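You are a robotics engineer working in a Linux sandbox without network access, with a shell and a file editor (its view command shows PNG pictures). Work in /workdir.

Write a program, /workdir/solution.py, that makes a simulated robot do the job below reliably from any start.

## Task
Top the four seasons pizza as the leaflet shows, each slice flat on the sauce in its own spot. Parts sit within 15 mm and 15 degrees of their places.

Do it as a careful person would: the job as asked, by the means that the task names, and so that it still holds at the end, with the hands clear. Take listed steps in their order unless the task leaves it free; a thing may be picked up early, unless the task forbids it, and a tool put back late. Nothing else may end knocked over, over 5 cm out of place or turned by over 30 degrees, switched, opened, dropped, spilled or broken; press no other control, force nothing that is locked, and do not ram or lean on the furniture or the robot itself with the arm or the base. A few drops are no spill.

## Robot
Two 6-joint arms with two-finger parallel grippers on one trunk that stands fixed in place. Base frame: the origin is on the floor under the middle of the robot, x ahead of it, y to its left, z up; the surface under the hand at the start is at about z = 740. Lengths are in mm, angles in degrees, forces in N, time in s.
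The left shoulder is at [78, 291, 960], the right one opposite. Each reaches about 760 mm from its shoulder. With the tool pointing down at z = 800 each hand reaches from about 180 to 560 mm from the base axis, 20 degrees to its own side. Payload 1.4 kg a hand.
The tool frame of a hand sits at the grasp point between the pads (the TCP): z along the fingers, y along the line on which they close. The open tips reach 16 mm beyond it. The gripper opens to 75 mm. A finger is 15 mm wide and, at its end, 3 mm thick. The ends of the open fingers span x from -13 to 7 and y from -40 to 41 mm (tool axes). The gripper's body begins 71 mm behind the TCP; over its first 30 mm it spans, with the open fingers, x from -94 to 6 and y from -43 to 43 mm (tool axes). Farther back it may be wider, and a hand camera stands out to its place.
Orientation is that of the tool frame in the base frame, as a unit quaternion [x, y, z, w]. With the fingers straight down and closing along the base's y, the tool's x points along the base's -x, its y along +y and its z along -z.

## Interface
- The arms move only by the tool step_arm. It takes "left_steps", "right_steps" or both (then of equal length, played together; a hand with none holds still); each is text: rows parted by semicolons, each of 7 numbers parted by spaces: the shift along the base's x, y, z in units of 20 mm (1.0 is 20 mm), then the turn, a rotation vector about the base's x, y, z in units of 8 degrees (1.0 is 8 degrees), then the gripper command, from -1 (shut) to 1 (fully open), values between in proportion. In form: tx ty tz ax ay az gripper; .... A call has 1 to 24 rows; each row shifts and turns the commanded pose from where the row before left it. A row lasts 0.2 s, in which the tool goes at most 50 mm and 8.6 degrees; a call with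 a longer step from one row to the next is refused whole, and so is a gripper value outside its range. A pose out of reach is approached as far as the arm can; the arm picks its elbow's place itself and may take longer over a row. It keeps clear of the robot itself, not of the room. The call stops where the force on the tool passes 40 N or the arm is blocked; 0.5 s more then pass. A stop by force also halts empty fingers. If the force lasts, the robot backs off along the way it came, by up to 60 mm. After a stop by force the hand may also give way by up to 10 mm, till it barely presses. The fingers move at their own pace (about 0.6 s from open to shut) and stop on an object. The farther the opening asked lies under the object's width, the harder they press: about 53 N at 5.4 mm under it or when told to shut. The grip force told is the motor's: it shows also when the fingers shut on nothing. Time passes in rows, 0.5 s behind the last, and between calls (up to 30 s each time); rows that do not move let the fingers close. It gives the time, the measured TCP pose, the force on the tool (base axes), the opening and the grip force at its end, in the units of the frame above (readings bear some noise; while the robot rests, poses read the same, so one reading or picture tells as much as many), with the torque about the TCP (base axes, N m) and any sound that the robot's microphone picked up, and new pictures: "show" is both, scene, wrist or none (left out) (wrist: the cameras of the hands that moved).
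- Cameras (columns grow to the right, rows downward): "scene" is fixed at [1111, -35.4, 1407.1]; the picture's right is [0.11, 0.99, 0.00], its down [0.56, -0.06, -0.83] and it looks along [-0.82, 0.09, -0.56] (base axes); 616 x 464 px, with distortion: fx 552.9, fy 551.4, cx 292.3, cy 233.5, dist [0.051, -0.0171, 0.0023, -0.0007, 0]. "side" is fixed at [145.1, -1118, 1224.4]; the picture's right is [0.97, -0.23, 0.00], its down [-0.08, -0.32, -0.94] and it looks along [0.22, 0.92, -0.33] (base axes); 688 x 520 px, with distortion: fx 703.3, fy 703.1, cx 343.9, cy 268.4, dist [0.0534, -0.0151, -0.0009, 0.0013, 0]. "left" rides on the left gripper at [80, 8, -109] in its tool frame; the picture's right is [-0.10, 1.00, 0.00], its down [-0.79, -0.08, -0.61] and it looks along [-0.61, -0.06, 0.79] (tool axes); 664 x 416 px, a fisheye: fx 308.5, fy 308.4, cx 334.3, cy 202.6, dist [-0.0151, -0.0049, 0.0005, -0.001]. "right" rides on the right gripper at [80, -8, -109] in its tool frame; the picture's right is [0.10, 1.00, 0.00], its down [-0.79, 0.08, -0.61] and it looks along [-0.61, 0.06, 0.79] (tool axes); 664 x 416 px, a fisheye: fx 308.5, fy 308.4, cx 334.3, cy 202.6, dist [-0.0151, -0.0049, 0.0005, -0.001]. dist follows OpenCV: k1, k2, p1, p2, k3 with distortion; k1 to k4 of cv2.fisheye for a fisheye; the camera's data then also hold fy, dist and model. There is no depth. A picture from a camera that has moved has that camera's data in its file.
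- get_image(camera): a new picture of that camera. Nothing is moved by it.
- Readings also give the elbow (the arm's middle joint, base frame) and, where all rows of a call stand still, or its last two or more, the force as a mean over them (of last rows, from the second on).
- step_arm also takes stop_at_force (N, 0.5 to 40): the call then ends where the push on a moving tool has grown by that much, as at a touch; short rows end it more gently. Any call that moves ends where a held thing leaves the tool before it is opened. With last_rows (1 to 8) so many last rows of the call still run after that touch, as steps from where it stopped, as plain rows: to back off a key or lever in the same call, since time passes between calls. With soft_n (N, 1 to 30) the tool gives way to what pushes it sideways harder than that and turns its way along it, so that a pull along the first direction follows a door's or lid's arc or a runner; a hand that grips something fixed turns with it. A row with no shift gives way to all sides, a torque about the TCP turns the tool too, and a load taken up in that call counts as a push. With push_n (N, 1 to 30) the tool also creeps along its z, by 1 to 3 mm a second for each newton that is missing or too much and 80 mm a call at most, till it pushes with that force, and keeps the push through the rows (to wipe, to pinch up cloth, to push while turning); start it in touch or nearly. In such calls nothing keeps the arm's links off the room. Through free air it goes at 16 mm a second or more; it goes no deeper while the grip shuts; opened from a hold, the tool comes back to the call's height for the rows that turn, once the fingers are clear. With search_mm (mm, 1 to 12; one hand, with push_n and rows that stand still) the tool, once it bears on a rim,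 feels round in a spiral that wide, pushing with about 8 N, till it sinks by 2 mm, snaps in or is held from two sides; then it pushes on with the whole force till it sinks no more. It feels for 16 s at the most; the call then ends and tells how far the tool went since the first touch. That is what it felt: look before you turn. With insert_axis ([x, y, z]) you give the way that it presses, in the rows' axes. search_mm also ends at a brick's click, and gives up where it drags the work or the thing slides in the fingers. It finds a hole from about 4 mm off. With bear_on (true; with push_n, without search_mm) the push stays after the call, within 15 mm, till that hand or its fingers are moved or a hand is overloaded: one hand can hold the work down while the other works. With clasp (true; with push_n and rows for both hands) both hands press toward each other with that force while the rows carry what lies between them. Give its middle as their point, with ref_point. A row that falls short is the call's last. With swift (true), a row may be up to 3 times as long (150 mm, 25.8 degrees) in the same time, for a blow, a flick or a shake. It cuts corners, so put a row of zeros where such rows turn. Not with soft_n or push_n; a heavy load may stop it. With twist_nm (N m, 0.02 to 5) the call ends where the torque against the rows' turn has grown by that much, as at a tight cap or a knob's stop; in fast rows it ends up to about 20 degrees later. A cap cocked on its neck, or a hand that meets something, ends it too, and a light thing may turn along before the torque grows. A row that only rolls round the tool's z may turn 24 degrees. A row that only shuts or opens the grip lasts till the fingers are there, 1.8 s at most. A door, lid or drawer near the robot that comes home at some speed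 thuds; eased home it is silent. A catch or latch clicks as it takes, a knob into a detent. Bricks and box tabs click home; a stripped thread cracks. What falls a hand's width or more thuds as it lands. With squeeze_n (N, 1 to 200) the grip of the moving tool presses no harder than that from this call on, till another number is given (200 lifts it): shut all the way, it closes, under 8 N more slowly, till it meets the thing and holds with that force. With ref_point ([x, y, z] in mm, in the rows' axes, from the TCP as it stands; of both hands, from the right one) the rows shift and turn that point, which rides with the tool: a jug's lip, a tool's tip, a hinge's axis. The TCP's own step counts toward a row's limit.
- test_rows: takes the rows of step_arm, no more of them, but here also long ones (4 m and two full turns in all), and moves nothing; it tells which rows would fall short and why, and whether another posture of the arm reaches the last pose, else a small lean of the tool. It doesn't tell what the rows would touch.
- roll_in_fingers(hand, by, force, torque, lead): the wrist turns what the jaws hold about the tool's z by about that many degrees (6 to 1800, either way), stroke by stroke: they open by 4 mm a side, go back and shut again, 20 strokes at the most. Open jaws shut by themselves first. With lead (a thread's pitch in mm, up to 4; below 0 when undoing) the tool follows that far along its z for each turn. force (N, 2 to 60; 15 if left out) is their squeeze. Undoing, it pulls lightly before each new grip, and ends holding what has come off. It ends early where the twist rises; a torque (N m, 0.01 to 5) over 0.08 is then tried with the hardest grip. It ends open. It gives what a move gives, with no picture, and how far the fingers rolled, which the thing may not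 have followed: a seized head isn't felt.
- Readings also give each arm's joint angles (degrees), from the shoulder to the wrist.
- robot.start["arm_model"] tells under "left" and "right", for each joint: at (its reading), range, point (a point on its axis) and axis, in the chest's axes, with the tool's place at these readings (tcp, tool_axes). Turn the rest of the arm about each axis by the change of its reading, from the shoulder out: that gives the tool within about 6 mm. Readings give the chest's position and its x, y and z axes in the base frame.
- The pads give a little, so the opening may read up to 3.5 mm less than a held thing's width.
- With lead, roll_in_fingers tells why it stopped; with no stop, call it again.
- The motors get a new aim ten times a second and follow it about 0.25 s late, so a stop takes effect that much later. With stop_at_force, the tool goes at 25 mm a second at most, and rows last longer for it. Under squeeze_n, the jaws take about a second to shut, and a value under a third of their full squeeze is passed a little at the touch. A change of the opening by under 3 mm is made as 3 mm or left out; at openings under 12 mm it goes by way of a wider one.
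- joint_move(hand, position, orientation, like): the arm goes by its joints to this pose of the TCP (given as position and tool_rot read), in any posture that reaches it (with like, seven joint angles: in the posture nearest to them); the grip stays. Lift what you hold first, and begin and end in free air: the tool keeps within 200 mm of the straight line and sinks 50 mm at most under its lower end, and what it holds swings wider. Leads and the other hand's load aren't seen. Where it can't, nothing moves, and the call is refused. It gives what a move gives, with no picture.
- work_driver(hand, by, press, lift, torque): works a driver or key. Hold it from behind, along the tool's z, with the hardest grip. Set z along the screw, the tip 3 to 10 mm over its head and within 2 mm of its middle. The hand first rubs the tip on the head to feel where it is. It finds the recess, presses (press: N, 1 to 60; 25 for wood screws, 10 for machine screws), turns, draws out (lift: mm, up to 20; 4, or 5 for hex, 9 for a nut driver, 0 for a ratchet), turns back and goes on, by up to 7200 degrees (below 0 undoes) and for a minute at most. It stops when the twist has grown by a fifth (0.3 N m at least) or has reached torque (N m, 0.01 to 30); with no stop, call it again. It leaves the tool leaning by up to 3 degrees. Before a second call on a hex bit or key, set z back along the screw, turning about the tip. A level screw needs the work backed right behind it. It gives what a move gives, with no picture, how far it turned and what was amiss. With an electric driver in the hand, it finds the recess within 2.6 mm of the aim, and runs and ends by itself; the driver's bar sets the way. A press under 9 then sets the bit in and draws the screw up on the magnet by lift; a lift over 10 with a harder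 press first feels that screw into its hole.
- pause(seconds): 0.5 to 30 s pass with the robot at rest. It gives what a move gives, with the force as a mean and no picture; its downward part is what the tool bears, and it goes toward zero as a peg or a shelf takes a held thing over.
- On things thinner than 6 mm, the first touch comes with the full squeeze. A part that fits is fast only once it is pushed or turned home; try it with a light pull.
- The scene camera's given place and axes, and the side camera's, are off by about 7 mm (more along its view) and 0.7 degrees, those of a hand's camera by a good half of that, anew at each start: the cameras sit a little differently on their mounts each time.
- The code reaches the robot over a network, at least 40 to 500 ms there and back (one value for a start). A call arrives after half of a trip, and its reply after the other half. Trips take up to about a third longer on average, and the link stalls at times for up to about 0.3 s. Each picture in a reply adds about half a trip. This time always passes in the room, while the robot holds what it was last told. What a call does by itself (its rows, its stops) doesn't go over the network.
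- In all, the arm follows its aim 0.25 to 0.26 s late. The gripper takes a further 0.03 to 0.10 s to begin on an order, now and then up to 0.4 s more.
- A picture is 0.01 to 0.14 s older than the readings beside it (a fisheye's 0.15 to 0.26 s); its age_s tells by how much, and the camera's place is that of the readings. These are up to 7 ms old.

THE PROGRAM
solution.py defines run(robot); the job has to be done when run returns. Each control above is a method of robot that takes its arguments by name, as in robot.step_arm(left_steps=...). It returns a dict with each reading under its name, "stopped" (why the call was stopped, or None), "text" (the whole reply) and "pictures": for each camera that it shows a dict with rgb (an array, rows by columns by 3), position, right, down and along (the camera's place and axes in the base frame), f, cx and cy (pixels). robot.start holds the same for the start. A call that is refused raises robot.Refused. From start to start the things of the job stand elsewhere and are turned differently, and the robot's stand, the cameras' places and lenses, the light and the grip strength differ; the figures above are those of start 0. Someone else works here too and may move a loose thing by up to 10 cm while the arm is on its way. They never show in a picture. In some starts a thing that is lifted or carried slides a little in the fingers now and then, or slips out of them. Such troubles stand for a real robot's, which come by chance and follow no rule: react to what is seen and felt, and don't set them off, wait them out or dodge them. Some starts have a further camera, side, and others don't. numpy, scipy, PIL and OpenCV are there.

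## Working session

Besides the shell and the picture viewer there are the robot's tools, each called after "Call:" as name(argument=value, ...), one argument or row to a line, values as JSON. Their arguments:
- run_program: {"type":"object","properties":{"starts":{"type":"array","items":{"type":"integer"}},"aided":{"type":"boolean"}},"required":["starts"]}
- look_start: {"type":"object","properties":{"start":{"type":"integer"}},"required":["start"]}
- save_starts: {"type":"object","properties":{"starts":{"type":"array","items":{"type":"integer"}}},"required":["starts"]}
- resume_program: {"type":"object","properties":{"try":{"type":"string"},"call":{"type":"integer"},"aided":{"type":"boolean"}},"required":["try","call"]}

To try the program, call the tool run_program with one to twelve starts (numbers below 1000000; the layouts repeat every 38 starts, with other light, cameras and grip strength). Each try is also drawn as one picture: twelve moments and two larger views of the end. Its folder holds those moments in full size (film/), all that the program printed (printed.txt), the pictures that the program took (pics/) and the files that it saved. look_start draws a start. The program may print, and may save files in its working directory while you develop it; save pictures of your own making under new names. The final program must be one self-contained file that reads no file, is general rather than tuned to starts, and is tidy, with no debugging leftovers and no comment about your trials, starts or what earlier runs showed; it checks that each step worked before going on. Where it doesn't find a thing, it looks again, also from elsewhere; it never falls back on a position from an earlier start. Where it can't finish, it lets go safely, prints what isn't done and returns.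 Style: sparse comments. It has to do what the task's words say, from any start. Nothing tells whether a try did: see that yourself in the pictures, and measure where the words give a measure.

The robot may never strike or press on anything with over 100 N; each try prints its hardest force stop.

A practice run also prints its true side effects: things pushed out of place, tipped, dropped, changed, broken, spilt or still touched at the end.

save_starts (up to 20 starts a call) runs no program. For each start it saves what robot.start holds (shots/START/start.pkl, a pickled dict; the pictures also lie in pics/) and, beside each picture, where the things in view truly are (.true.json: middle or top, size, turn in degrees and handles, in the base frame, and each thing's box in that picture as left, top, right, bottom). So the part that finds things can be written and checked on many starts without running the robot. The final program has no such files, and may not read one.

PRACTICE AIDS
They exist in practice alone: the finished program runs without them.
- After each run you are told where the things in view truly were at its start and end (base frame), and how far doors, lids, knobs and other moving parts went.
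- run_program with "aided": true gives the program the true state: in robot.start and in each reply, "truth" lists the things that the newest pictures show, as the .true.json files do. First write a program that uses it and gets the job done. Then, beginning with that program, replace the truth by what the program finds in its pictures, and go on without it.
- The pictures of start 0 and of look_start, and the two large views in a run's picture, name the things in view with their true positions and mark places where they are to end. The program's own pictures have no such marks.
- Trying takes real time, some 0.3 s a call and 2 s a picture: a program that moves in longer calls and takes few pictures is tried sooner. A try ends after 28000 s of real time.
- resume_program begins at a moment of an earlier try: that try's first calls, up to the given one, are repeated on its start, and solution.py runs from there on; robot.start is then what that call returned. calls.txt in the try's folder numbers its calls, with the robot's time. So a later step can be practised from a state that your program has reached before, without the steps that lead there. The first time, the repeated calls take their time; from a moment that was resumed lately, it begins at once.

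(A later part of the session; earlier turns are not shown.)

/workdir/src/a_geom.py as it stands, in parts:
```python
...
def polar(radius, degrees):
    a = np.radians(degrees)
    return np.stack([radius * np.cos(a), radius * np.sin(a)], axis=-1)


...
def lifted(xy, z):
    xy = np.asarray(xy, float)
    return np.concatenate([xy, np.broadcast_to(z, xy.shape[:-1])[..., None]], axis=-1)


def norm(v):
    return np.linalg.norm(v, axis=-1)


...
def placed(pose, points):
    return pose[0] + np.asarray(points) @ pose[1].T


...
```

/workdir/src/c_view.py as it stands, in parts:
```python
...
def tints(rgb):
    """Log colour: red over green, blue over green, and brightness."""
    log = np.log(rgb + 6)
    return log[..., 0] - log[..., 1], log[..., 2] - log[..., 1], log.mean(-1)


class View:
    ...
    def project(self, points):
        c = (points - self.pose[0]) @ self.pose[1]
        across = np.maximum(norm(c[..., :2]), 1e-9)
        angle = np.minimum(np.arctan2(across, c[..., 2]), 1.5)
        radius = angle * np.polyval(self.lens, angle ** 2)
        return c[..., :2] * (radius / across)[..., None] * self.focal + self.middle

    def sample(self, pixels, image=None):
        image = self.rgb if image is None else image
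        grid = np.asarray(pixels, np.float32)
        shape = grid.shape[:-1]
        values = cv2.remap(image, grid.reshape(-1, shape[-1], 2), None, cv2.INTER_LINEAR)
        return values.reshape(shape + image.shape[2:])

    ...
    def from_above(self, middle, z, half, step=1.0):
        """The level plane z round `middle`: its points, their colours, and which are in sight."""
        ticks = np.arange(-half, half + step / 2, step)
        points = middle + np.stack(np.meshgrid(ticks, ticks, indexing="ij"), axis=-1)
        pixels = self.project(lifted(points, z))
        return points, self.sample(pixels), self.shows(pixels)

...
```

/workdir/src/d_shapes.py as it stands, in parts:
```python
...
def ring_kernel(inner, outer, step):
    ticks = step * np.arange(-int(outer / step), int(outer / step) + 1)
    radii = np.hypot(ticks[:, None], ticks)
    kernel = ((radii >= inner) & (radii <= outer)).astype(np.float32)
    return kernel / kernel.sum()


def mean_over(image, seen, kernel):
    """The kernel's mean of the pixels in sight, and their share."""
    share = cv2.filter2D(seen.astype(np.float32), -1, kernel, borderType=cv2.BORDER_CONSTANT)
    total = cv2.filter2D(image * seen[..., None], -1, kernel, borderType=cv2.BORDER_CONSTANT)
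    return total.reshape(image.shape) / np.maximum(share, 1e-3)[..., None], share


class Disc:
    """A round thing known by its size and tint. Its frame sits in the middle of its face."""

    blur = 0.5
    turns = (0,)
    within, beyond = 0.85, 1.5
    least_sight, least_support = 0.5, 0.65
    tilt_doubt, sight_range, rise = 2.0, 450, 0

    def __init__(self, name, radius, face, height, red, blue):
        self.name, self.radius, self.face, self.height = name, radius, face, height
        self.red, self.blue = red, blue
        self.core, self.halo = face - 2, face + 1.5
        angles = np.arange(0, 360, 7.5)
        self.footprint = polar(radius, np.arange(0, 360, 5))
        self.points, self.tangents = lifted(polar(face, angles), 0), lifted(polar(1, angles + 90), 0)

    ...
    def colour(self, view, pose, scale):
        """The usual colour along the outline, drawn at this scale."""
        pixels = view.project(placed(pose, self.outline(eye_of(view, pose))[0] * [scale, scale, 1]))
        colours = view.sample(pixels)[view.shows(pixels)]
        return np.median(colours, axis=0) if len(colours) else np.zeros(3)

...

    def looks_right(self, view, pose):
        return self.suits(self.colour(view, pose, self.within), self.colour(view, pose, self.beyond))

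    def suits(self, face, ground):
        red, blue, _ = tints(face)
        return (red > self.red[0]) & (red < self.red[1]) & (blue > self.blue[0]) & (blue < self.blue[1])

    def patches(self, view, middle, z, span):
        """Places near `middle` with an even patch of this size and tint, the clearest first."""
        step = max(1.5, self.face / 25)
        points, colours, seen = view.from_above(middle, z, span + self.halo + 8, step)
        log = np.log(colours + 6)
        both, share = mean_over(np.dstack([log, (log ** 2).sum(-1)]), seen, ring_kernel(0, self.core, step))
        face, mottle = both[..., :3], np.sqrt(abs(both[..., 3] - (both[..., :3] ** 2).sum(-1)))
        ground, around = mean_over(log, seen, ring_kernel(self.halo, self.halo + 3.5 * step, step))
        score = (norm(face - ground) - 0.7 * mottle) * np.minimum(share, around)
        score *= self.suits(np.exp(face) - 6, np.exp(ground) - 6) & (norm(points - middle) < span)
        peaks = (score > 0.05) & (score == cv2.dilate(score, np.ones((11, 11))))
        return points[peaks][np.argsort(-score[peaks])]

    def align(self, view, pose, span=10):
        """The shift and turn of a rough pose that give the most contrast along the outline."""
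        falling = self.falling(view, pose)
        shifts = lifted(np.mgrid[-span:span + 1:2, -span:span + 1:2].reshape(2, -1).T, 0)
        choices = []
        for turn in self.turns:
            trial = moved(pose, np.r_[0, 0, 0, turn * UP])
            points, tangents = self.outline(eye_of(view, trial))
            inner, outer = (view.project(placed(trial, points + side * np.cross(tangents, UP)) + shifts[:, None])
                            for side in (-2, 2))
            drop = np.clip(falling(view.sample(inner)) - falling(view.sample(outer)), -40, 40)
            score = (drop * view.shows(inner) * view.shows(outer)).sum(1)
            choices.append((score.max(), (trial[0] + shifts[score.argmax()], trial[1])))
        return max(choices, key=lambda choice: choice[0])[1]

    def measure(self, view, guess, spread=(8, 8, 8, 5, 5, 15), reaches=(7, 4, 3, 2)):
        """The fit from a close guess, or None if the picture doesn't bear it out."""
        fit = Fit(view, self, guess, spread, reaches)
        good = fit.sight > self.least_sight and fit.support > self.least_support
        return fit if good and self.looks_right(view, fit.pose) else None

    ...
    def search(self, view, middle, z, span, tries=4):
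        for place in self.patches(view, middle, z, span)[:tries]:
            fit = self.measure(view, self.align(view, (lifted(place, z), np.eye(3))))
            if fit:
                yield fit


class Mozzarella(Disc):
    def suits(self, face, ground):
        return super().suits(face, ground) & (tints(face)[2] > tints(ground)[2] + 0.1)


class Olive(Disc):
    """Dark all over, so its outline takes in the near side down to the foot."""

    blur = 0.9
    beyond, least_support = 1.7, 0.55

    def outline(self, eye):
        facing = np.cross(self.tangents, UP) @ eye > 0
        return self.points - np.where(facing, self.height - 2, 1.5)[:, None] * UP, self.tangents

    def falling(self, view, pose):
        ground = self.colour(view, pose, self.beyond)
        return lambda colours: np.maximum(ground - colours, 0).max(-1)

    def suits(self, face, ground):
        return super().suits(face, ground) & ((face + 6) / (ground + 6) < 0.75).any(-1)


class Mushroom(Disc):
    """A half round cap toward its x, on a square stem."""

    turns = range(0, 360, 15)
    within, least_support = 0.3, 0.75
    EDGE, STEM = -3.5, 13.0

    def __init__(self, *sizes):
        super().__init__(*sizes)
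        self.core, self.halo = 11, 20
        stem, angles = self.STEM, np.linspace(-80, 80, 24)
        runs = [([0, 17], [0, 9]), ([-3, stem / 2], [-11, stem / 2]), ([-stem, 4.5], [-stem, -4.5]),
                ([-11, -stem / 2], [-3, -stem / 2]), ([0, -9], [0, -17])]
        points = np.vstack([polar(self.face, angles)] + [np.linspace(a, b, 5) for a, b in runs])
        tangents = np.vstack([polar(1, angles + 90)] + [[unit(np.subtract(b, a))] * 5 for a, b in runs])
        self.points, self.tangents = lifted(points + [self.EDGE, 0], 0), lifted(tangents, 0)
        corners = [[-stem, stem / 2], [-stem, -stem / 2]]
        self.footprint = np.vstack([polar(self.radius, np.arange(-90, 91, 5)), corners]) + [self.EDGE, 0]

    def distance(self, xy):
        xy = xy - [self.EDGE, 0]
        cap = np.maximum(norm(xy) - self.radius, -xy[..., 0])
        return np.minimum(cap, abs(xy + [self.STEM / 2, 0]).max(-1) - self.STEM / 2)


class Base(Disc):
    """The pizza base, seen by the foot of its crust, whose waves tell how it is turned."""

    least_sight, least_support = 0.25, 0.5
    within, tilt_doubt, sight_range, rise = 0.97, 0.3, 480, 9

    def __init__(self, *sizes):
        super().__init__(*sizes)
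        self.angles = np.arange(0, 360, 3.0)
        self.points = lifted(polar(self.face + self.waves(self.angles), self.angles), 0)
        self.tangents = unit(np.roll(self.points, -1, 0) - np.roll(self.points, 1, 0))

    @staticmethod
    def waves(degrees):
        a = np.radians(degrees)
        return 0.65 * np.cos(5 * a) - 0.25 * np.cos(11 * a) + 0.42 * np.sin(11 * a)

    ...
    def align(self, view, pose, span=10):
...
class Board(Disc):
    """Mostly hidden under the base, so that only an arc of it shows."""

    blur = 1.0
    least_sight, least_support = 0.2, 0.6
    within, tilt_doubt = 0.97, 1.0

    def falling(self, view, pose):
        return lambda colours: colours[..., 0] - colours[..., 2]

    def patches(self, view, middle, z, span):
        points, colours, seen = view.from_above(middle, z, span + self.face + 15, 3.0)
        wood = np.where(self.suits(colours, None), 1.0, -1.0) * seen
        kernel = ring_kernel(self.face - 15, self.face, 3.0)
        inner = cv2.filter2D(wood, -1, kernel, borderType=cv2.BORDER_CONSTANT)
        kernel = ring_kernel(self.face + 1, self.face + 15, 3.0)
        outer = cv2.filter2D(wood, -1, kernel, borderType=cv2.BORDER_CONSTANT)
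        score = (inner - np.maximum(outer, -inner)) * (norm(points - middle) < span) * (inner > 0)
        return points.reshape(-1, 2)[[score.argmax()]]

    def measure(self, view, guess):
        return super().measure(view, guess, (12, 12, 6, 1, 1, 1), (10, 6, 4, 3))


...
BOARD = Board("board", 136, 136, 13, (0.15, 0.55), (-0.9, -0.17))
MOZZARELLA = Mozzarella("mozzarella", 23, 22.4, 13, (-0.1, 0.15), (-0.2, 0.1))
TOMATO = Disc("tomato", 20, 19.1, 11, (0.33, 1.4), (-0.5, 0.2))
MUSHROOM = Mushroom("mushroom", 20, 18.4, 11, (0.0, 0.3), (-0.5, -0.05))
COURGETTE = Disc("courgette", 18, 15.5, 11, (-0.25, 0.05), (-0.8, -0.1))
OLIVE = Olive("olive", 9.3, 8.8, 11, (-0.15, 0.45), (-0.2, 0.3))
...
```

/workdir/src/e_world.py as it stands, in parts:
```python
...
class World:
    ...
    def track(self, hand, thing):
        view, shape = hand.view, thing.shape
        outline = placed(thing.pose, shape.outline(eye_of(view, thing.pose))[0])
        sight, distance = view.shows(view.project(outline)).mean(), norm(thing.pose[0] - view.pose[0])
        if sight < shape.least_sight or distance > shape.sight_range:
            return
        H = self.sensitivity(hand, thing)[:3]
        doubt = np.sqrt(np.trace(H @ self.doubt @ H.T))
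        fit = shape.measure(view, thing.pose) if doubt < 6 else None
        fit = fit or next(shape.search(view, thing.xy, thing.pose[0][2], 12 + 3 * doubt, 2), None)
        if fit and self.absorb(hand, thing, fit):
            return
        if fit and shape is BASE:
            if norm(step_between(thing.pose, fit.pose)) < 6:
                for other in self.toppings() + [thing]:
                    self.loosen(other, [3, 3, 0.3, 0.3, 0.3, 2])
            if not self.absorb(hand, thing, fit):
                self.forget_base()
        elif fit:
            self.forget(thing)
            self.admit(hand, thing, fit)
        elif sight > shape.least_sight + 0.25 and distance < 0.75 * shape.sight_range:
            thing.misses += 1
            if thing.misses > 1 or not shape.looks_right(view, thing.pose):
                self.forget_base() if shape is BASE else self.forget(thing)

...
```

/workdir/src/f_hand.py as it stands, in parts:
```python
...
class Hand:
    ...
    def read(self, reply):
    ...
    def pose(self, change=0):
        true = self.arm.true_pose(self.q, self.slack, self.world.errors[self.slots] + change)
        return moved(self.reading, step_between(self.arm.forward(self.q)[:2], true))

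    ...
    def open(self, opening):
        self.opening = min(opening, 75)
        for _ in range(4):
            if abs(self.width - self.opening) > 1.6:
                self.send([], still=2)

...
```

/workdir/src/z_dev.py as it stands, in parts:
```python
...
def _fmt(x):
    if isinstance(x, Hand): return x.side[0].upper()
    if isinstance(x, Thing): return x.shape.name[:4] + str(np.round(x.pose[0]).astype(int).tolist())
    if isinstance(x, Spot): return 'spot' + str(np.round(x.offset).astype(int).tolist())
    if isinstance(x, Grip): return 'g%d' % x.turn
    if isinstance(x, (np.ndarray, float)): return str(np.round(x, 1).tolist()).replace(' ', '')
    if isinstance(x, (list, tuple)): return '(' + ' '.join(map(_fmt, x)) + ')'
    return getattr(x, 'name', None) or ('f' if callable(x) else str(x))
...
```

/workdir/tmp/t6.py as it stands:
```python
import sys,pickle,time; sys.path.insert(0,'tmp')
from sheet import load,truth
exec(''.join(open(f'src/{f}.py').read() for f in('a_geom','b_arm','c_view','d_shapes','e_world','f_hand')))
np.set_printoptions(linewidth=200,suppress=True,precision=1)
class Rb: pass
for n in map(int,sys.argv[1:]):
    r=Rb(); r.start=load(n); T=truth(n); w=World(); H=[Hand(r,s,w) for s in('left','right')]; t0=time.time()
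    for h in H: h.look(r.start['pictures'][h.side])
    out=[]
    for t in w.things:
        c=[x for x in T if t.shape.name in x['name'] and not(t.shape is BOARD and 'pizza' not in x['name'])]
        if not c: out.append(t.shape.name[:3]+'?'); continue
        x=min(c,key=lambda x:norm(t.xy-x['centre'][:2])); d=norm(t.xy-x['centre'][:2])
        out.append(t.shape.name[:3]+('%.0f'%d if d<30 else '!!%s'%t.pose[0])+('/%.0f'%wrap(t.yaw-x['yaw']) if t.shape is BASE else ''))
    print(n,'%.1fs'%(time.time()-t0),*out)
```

View /workdir/tmp/a.png

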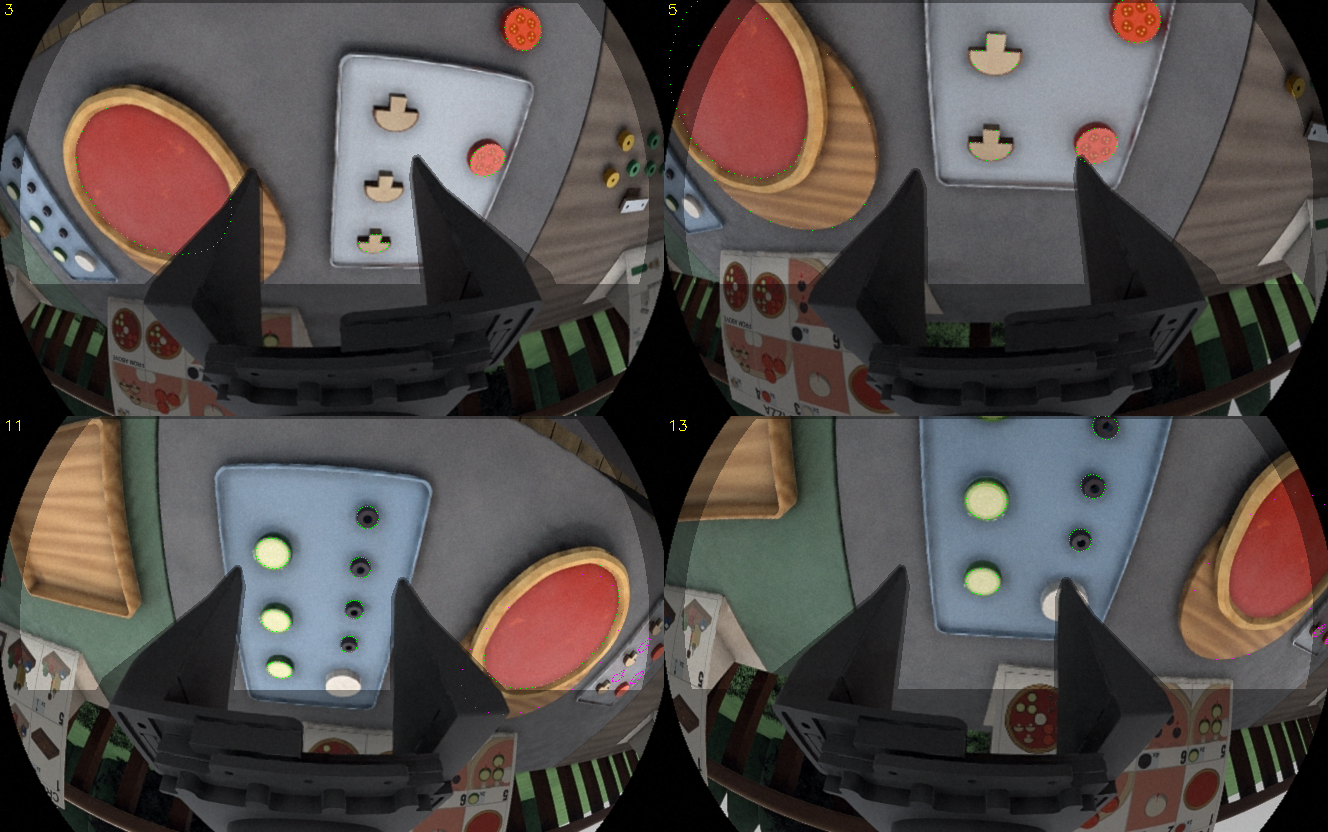

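```bash
cd /workdir; python3 - <<'E'
d=open('/workdir/src/d_shapes.py').read()
a=d.index("def mean_over("); b=d.index("class Disc:")
d=d[:a]+'''def mean_over(image, seen, kernel):
    """The kernel's mean of the pixels in sight, and their share."""
    share = cv2.filter2D(seen.astype(np.float32), -1, kernel, borderType=cv2.BORDER_CONSTANT)
    total = cv2.filter2D(image * seen[..., None], -1, kernel, borderType=cv2.BORDER_CONSTANT)
    return total / np.maximum(share, 1e-3)[..., None], share


'''+d[b:]
a=d.index("        step = max(1.5, self.face / 25)"); b=d.index("    def align(")
d=d[:a]+'''        step = max(1.5, self.face / 25)
        points, colours, seen = view.from_above(middle, z, span + self.halo, step)
        log = np.log(colours + 6)
        both, share = mean_over(np.dstack([log, (log ** 2).sum(-1)]), seen, ring_kernel(0, self.core, step))
        face, mottle = both[..., :3], np.sqrt(abs(both[..., 3] - (both[..., :3] ** 2).sum(-1)))
        smooth, known = mean_over(log, seen, ring_kernel(0, 1.5 * step, step))
        i, j = np.nonzero(self.tinted(np.exp(face) - 6) & (share > 0.5) & (norm(points - middle) < span))
        di, dj = polar(self.halo / step, np.arange(0, 360, 30)[:, None]).round().astype(int).transpose(2, 0, 1)
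        around = np.clip(i + di, 0, len(log) - 1), np.clip(j + dj, 0, len(log) - 1)
        contrast = np.where(known[around] > 0.9, self.contrast(face[i, j], smooth[around]), 0.25)
        score = np.zeros(seen.shape, np.float32)
        score[i, j] = np.sort(contrast, axis=0)[1:6].mean(0) - 0.5 * mottle[i, j]
        peaks = (score > 0.04) & (score == cv2.dilate(score, np.ones((13, 13))))
        return points[peaks][np.argsort(-score[peaks])]

'''+d[b:]
a=d.index("    def looks_right("); b=d.index("    def patches(")
d=d[:a]+'''    def tinted(self, face):
        red, blue, _ = tints(face)
        return (red > self.red[0]) & (red < self.red[1]) & (blue > self.blue[0]) & (blue < self.blue[1])

    def contrast(self, log_face, log_ground):
        return norm(log_face - log_ground)

    def looks_right(self, view, pose):
        face, ground = (self.colour(view, pose, scale) for scale in (self.within, self.beyond))
        return self.tinted(face) and self.contrast(np.log(face + 6), np.log(ground + 6)) > 0.1

'''+d[b:]
a=d.index("class Mozzarella"); b=d.index("class Olive")
d=d[:a]+'''class Pale(Disc):
    def contrast(self, log_face, log_ground):
        return (log_face - log_ground)[..., :2].mean(-1)


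'''+d[b:]
a=d.index("    def suits(self, face, ground):\n        return super"); b=d.index("class Mushroom")
d=d[:a]+'''    def contrast(self, log_face, log_ground):
        return (log_ground - log_face).max(-1) - 0.2

    def looks_right(self, view, pose):
        rings = polar(np.array([[1.2], [2.4], [6.0]]), np.arange(0, 360, 30))
        light = tints(view.sample(view.project(placed(pose, lifted(rings, 0)))))[2]
        return super().looks_right(view, pose) and light[:2].min() < np.percentile(light[2], 25) - 0.12


'''+d[b:]
d=d.replace("self.core, self.halo = face - 2, face + 1.5","self.core, self.halo = face - 2, radius + 4").replace("self.core, self.halo = 11, 20","self.core, self.halo = 7.5, 25")
d=d.replace("        self.angles = np.arange(0, 360, 3.0)\n        self.points = lifted(polar(self.face + self.waves(self.angles), self.angles), 0)","        self.halo, angles = 115, np.arange(0, 360, 3.0)\n        self.points = lifted(polar(self.face + self.waves(angles), angles), 0)")
d=d.replace("within, tilt_doubt, sight_range, rise = 0.97, 0.3, 480, 9","within, beyond = 0.97, 1.1\n    tilt_doubt, sight_range, rise = 0.3, 480, 9").replace("within, tilt_doubt = 0.97, 1.0","within, beyond, tilt_doubt = 0.97, 1.05, 1.0")
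d=d.replace("self.suits(colours, None)","self.tinted(colours)").replace('Mozzarella("mozz','Pale("mozz').replace('COURGETTE = Disc(','COURGETTE = Pale(')
open('/workdir/src/d_shapes.py','w').write(d)
w=open('/workdir/src/e_world.py').read()
w=w.replace('''        fit = fit or next(shape.search(view, thing.xy, thing.pose[0][2], 12 + 3 * doubt, 2), None)
''','''        if not fit:
            fit = next(shape.search(view, thing.xy, thing.pose[0][2], 12 + 3 * doubt, 2), None)
            fit = fit and (shape.measure(view, (fit.pose[0], thing.pose[1])) or fit)
''')
open('/workdir/src/e_world.py','w').write(w)
z=open('/workdir/src/z_dev.py').read()
z=z.replace("    if isinstance(x, Hand)","    if isinstance(x, dict): return ''\n    if isinstance(x, Hand)")
open('/workdir/src/z_dev.py','w').write(z)
E
python3 tmp/rp.py 010_start0; python3 tmp/t4.py | cut -c1-100 | grep -v pizz;  python3 tmp/t6.py $(seq 0 39) | grep '!!'
```

```text
4 look () -> None L bas(-1,-4,0,-2) tom(14,-2,-1) tom(13,1,2) mus(9,-8,-0,-3) +0
6 look () -> None L bas(7,-3,0,-1) tom(10,-3,-1) mus(8,-4,0,-1) tom(10,-3,-2) boa +0
8 look () -> None L mus(8,-4,-0,-1) tom(9,-3,-1) boa +0
12 look () -> None R bas(8,-6,0,-1) cou(-0,-4,0) cou(-0,-6,-0) cou(0,-8,-0) oli(2,-3,0) oli(2,-7,0) oli(3,-4,0) oli(2,-6,-0) +0
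14 look () -> None R bas(6,-6,0,-1) boa cou(3,-5,-0) cou(3,-6,0) oli(4,-5,0) oli(5,-4,0) oli(4,-5,0) +0
16 look () -> None R boa cou(4,-7,-0) moz(5,-6,0) +0 7.502066612243652
3 3.1s tom5 oli!![210.1 204.5 755. ] bas5/0 cou7 cou8 cou7 oli7 oli6 boa?
19 2.3s tom8 oli!![289.7 247.8 755. ] oli!![ 397.7 -204.5  755. ]
28 3.3s bas12/-2 tom8 mus!![363.2  47.8 763.3] oli19
37 2.6s bas2/-1 moz!![452.8 -35.5 765.4] tom2 tom3 tom2 cou3 oli4 oli3 boa3
39 3.2s bas!![497.7 -40.9 768.4]/-94 tom6Traceback (most recent call last):
  File "/workdir/tmp/t4.py", line 18, in <module>
    if k=='roun': v.cover(lifted(np.vstack([BASE.footprint+pz[:2]]*2),np.repeat([753,770],48)),3)
                          ~~~~~~^^^^^^^^^^^^^^^^^^^^^^^^^^^^^^^^^^^^^^^^^^^^^^^^^^^^^^^^^^^^^^
  File "<string>", line 30, in lifted
    return _broadcast_to(array, shape, subok=subok, readonly=True)
    it = np.nditer(
        (array,), flags=['multi_index', 'refs_ok', 'zerosize_ok'] + extras,
        op_flags=['readonly'], itershape=shape, order='C')
ValueError: operands could not be broadcast together with remapped shapes [original->remapped]: (96,)  and requested shape (144,)
```

```bash
cd /workdir; ls; ls src tmp runs; wc -l src/*.py; cat build.sh
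```

```text
__pycache__
build.sh
pics
runs
shots
solution.py
src
start0
tmp
runs:
002_start1
004_start0
005_start0
006_start0
006_start14
006_start5
007_start0
008_start0
009_start0
010_start0

src:
a_geom.py
b_arm.py
c_view.py
d_shapes.py
e_world.py
f_hand.py
g_job.py
z_dev.py

tmp:
a.png
b.png
ba.py
ba2.py
ba3.py
ba4.py
calib_script.py
cam.py
col.py
crust.pkl
exp_head.py
fing.py
fing2.py
gap.py
kin.py
kin_copy.txt
leaf.py
leaf2.py
leaf_raw.png
mont.py
mounts.pkl
obs0.pkl
obs14.pkl
obs5.pkl
ov.py
piz.py
piz2.py
poses.pkl
reach.py
rp.py
sheet.py
sheet2.py
survey_only.py
t.py
t1.py
t2.py
t3.py
t4.py
t4b.py
t5.py
t6.py
trk.py
v1.py
   72 src/a_geom.py
   67 src/b_arm.py
  158 src/c_view.py
  256 src/d_shapes.py
  219 src/e_world.py
  164 src/f_hand.py
  361 src/g_job.py
   73 src/z_dev.py
 1370 total
#!/bin/sh
# ./build.sh [dev]
cd /workdir; cat src/a_geom.py src/b_arm.py src/c_view.py src/d_shapes.py src/e_world.py src/f_hand.py src/g_job.py > solution.py
[ -n "$1" ] && cat src/z_dev.py >> solution.py
[ -n "$2" ] && cat "$2" >> solution.py
python3 -m py_compile solution.py && wc -l solution.py
```

```bash
cd /workdir; cat src/a_geom.py src/b_arm.py src/c_view.py
```

```text
"""Tops the four seasons pizza as the leaflet shows.  Lengths in mm, base frame."""
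import cv2
import numpy as np
from scipy.linalg import block_diag
from scipy.spatial.transform import Rotation

UP = np.array([0.0, 0.0, 1.0])


def polar(radius, degrees):
    a = np.radians(degrees)
    return np.stack([radius * np.cos(a), radius * np.sin(a)], axis=-1)


def bearing(v):
    return np.degrees(np.arctan2(v[..., 1], v[..., 0]))


def wrap(degrees):
    return (degrees + 180.0) % 360.0 - 180.0


def turned(points, degrees):
    c, s = polar(1.0, degrees)
    return np.asarray(points) @ np.array([[c, s], [-s, c]])


def lifted(xy, z):
    xy = np.asarray(xy, float)
    return np.concatenate([xy, np.broadcast_to(z, xy.shape[:-1])[..., None]], axis=-1)


def norm(v):
    return np.linalg.norm(v, axis=-1)


def unit(v):
    return v / np.maximum(norm(v), 1e-9)[..., None]


def spin(vector):
    return cv2.Rodrigues(np.asarray(vector, float))[0]


def spin_of(matrix):
    return Rotation.from_matrix(matrix).as_rotvec()


def moved(pose, step):
    """The pose shifted by step[:3] and turned in place by step[3:] degrees."""
    return pose[0] + step[:3], spin(np.radians(step[3:])) @ pose[1]


def step_between(old, new):
    return np.r_[new[0] - old[0], np.degrees(spin_of(new[1] @ old[1].T))]


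def joined(outer, inner):
    return outer[0] + outer[1] @ inner[0], outer[1] @ inner[1]


def inverted(pose):
    return -pose[0] @ pose[1], pose[1].T


def placed(pose, points):
    return pose[0] + np.asarray(points) @ pose[1].T


def attitude(yaw, pitch):
    """Tool axes with a level closing line, heading `yaw`, fingers `pitch` ahead of straight down."""
    return spin(UP * np.radians(yaw)) @ spin([0, -np.radians(pitch), 0]) @ np.diag([-1.0, 1.0, -1.0])


class Arm:
    """Kinematics of one arm: as its motors read, and as it truly stands."""

    # Mean and spread of: joint zeros, sag, backlash, tool shift and turn, base shift and turn,
    # and what is left over in the present posture.
    ERROR_MEAN = np.r_[[0] * 6, 0, .05, .05, .04, .04, 0, -.12, 0, 0, -.02, -.06, -.05,
                       0, 0, -3, [0] * 3, 0, 0, -3, 0, -.8, 0, [0] * 6]
    ERROR_SPREAD = np.r_[.5, .6, .6, 3, 2.5, 3.5, 0, [.05] * 4, 0, [.04] * 6,
                         [1.5] * 3, [.4] * 3, 12, 6, 5, [.5] * 3, [.6] * 3, [.1] * 3]
    LINK_KG = np.array([0, 1.4, 1.0, 0.5, 0.4, 0.7])

    def __init__(self, start, side):
        model = start["arm_model"][side]
        chest, axes = np.array(start["chest position"]), np.array(start["chest axes"])
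        self.joints = [i for i, (low, high) in enumerate(model["range"]) if high > low]
        self.rest = np.radians(model["at"])[self.joints]
        self.limits = np.radians(model["range"])[self.joints]
        self.points = np.array(model["point"])[self.joints] @ axes + chest
        self.axes = unit(np.array(model["axis"])[self.joints] @ axes)
        self.tcp = np.array(model["tcp"]) @ axes + chest
        self.tool = Rotation.from_matrix((np.array(model["tool_axes"]) @ axes).T).as_matrix()
        self.foot = self.points[0]

    def forward(self, q):
        R, t, points, axes = np.eye(3), np.zeros(3), [], []
        for point, axis, angle in zip(self.points, self.axes, q - self.rest):
            points.append(R @ point + t)
            axes.append(R @ axis)
            R = R @ spin(axis * angle)
            t = points[-1] - R @ point
        return R @ self.tcp + t, R @ self.tool, np.array(points), np.array(axes)

    def true_pose(self, q, slack, errors):
        """The tool's pose at these readings; `slack` is the way each joint last turned."""
        zeros, sag, play, at_tool, at_base, rest = errors.reshape(6, 6)
        t, R, points, axes = self.forward(q)
        middles = np.vstack([(points[:3] + points[1:4]) / 2, points[4:], t + R @ [-44, 0, -100]])
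        levers = (middles[None] - points[:, None]) @ np.cross(np.eye(3), -0.00981 * UP)
        torques = np.triu(np.einsum("jki,ji->jk", levers, axes)) @ self.LINK_KG
        t, R = self.forward(q + np.radians(zeros + sag * torques + play * slack))[:2]
        lean = spin(np.radians(at_base[3:]))
        t = lean @ (t + R @ at_tool[:3] - self.foot) + self.foot + at_base[:3] + rest[:3]
        return t, spin(np.radians(rest[3:])) @ lean @ R @ spin(np.radians(at_tool[3:]))

    def inverse(self, goal, errors, margin=4.0):
        """Readings that truly give a pose, with the elbow bent and off the limits, or None."""
        low, high = self.limits.T + np.radians([[margin], [-margin]])
        low[2] = np.radians(24 + margin)
        heading = bearing(goal[0] - self.foot)
        roll = wrap(bearing(goal[1][:, 1]) - 90 - heading)
        q = np.radians([heading * self.axes[0, 2], 40, 70, 50, 90, roll * self.axes[5, 2]])
        nearest = np.inf
        for count in range(25):
            q = np.clip(q, low, high)
            miss = step_between(self.true_pose(q, 0, errors), goal) * [1, 1, 1, 3.5, 3.5, 3.5]
            if norm(miss) < 0.3:
                return q
            if count > 4 and norm(miss) > 0.9 * nearest:
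                return None
            nearest = norm(miss)
            t, _, points, axes = self.forward(q)
            J = np.vstack([np.cross(axes, t - points).T, 200 * axes.T])
            step = np.linalg.solve(J.T @ J + 25 * np.eye(6), J.T @ miss)
            q = q + step * min(1.0, 0.5 / abs(step).max())
        return None


# A finger's corners in tool axes, y counted outward from its pad.
NEAR_TIP, FAR_TIP = np.array([7.4, 2.05, 13.35]), np.array([-5.3, 0.0, 16.6])
KNEE, SHOULDER = np.array([8.5, 6.2, -14.7]), np.array([8.7, 20.7, -50.0])
FAR_EDGE = np.array([-48.2, 0.0, -45.0])
PAD, CAMERA_MIDDLE = np.array([1.0, 0.0, 10.0]), np.array([87.0, 0.0, -119.0])


def eye_of(view, pose):
    return placed(inverted(pose), view.pose[0])


def tints(rgb):
    """Log colour: red over green, blue over green, and brightness."""
    log = np.log(rgb + 6)
    return log[..., 0] - log[..., 1], log[..., 2] - log[..., 1], log.mean(-1)


class View:
    """A picture of a hand's fisheye camera, which stands at `pose`."""

    def __init__(self, picture, pose):
        self.pose = pose
        self.focal = np.array([picture["f"], picture["fy"]])
        self.middle = np.array([picture["cx"], picture["cy"]])
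        self.lens = np.r_[np.array(picture["dist"], float)[::-1], 1.0]
        self.rgb = picture["rgb"].astype(np.float32)
        rows, columns = np.indices(self.rgb.shape[:2])
        inside = np.hypot(columns - self.middle[0], rows - self.middle[1]) < 1.02 * self.focal[0]
        self.free = np.pad(inside[3:-3, 3:-3], 3).astype(np.uint8)

    def project(self, points):
        c = (points - self.pose[0]) @ self.pose[1]
        across = np.maximum(norm(c[..., :2]), 1e-9)
        angle = np.minimum(np.arctan2(across, c[..., 2]), 1.5)
        radius = angle * np.polyval(self.lens, angle ** 2)
        return c[..., :2] * (radius / across)[..., None] * self.focal + self.middle

    def sample(self, pixels, image=None):
        image = self.rgb if image is None else image
        grid = np.asarray(pixels, np.float32)
        shape = grid.shape[:-1]
        values = cv2.remap(image, grid.reshape(-1, shape[-1], 2), None, cv2.INTER_LINEAR)
        return values.reshape(shape + image.shape[2:])

    def shows(self, pixels):
        return self.sample(pixels, self.free) > 0

    def cover(self, points, border=2):
        hull = cv2.convexHull(self.project(points).round().astype(np.int32))
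        cv2.fillConvexPoly(self.free, hull, 0)
        cv2.polylines(self.free, [hull], True, 0, 2 * border)

    def cover_gripper(self, tool, opening):
        tip = [NEAR_TIP, NEAR_TIP * [1, 0, 1], FAR_TIP, KNEE, FAR_EDGE]
        root = [KNEE, SHOULDER, [9, 28, -62], [9, 28, -75], [-66, 0, -70], FAR_EDGE]
        for part in (tip, root):
            for side in (1, -1):
                self.cover(placed(tool, (np.array(part) + [0, opening / 2, 0]) * [1, side, 1]))
        self.free[int(self.project(placed(tool, [9, 0, -56]))[1]):] = 0

    def from_above(self, middle, z, half, step=1.0):
        """The level plane z round `middle`: its points, their colours, and which are in sight."""
        ticks = np.arange(-half, half + step / 2, step)
        points = middle + np.stack(np.meshgrid(ticks, ticks, indexing="ij"), axis=-1)
        pixels = self.project(lifted(points, z))
        return points, self.sample(pixels), self.shows(pixels)

    def edges(self, points, tangents, falling, reach):
        """Where `falling` of the colours drops most steeply across an outline.

        Gives the pixels, the outward normals there, and how far each can be trusted (0 to 1).
        """
        pixels = self.project(points)
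        along = unit(self.project(points + 0.1 * tangents) - pixels)
        normals = np.c_[-along[:, 1], along[:, 0]]
        offsets = np.arange(-reach - 2, reach + 2.1, 0.5)
        lines = pixels[:, None] + offsets[:, None] * normals[:, None]
        colours = (self.sample(lines + 0.7 * along[:, None]) + self.sample(lines - 0.7 * along[:, None])) / 2
        level = falling(colours)
        drop = level[:, :-4] - level[:, 4:]
        before = level[:, :5].max(1, keepdims=True) - np.c_[level[:, :1], level[:, :-5]]
        k = (drop / (1 + np.maximum(before / 25, 0) ** 2)).argmax(1)
        i, last = np.arange(len(k)), drop.shape[1] - 2
        for _ in range(4):
            k = np.clip(k, 1, last)
            k += np.stack([drop[i, k - 1], drop[i, k], drop[i, k + 1]]).argmax(0) - 1
        peaked = (k >= 1) & (k <= last)
        k = np.clip(k, 1, last)
        a, b, c = drop[i, k - 1], drop[i, k], drop[i, k + 1]
        offset = offsets[k + 2] + 0.25 * np.clip((a - c) / np.minimum(a - 2 * b + c, -1e-6), -2, 2)
        found = pixels + offset[:, None] * normals
        return found, normals, np.clip(b / 10 - 0.3, 0, 1) * peaked * self.shows(found)


class Fit:
    """The pose at which a shape's outline best matches a picture, searched from a guess."""

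    def __init__(self, view, shape, guess, spread, reaches=(7, 4, 3, 2)):
        self.pose = guess
        prior = np.diag(1 / np.square(spread))
        for reach in reaches:
            local, tangents = shape.outline(eye_of(view, self.pose))
            points = placed(self.pose, local)
            falling = shape.falling(view, self.pose)
            found, normals, trust = view.edges(points, tangents @ self.pose[1].T, falling, reach)

            def misses(pose):
                return ((view.project(placed(pose, local)) - found) * normals).sum(1)

            miss = misses(self.pose)
            J = np.array([misses(moved(self.pose, d)) - miss for d in 0.01 * np.eye(6)]).T * 100
            step, away = np.zeros(6), step_between(guess, self.pose)
            for scale in np.geomspace(reach, reach / 4, 5):
                weight = trust / (1 + ((miss + J @ step) / scale) ** 2) / shape.blur ** 2
                self.information = J.T * weight @ J
                step = -np.linalg.solve(self.information + prior, J.T @ (weight * miss) + prior @ away)
            self.pose = moved(self.pose, step)
        miss = miss + J @ step
        self.pull = J.T @ (weight * miss)
        in_sight = view.shows(view.project(points))
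        self.sight = in_sight.mean()
        self.support = ((abs(miss) < 1) * np.minimum(2 * trust, 1)).sum() / max(in_sight.sum(), 1)


class Fingers:
    """The fingers' outline against a lighter ground."""

    blur = 0.5

    def __init__(self, opening):
        pad_tip = NEAR_TIP * [1, 0, 1]
        runs = [(pad_tip, NEAR_TIP, .4, .6, 3), (NEAR_TIP, KNEE, .08, .92, 12),
                (KNEE, SHOULDER, .08, .85, 10), (FAR_TIP, pad_tip, .3, .7, 3),
                (FAR_EDGE, FAR_TIP, .3, .95, 12)]
        points = np.vstack([a + np.linspace(low, high, n)[:, None] * (b - a) for a, b, low, high, n in runs])
        tangents = np.vstack([[unit(a - b)] * n for a, b, _, _, n in runs])
        points[:, 1] += opening / 2
        self.points = np.vstack([points, points * [1, -1, 1]])
        self.tangents = np.vstack([tangents, tangents * [-1, 1, -1]])

    def outline(self, eye):
        return self.points, self.tangents

    def falling(self, view, pose):
        return lambda colours: -colours.mean(-1)

    def locate(self, view):
        """Their pose in a view whose camera stands at its nominal place in tool axes."""
        pixels = view.project(self.points)
        along = unit(view.project(self.points + 0.1 * self.tangents) - pixels)
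        out = 4 * np.c_[-along[:, 1], along[:, 0]]
        shifts = np.mgrid[-16:17:1.5, -16:17:1.5, -8:9:8].reshape(3, -1).T @ view.pose[1].T
        pixels = view.project(self.points + shifts[:, None])
        contrast = tints(view.sample(pixels + out))[2] - tints(view.sample(pixels - out))[2]
        shift = shifts[np.clip(contrast, -0.3, 0.4).sum(1).argmax()]
        return Fit(view, self, (shift, np.eye(3)), [6, 6, 6, .3, .3, .3], (8, 5, 3, 2, 2))
```

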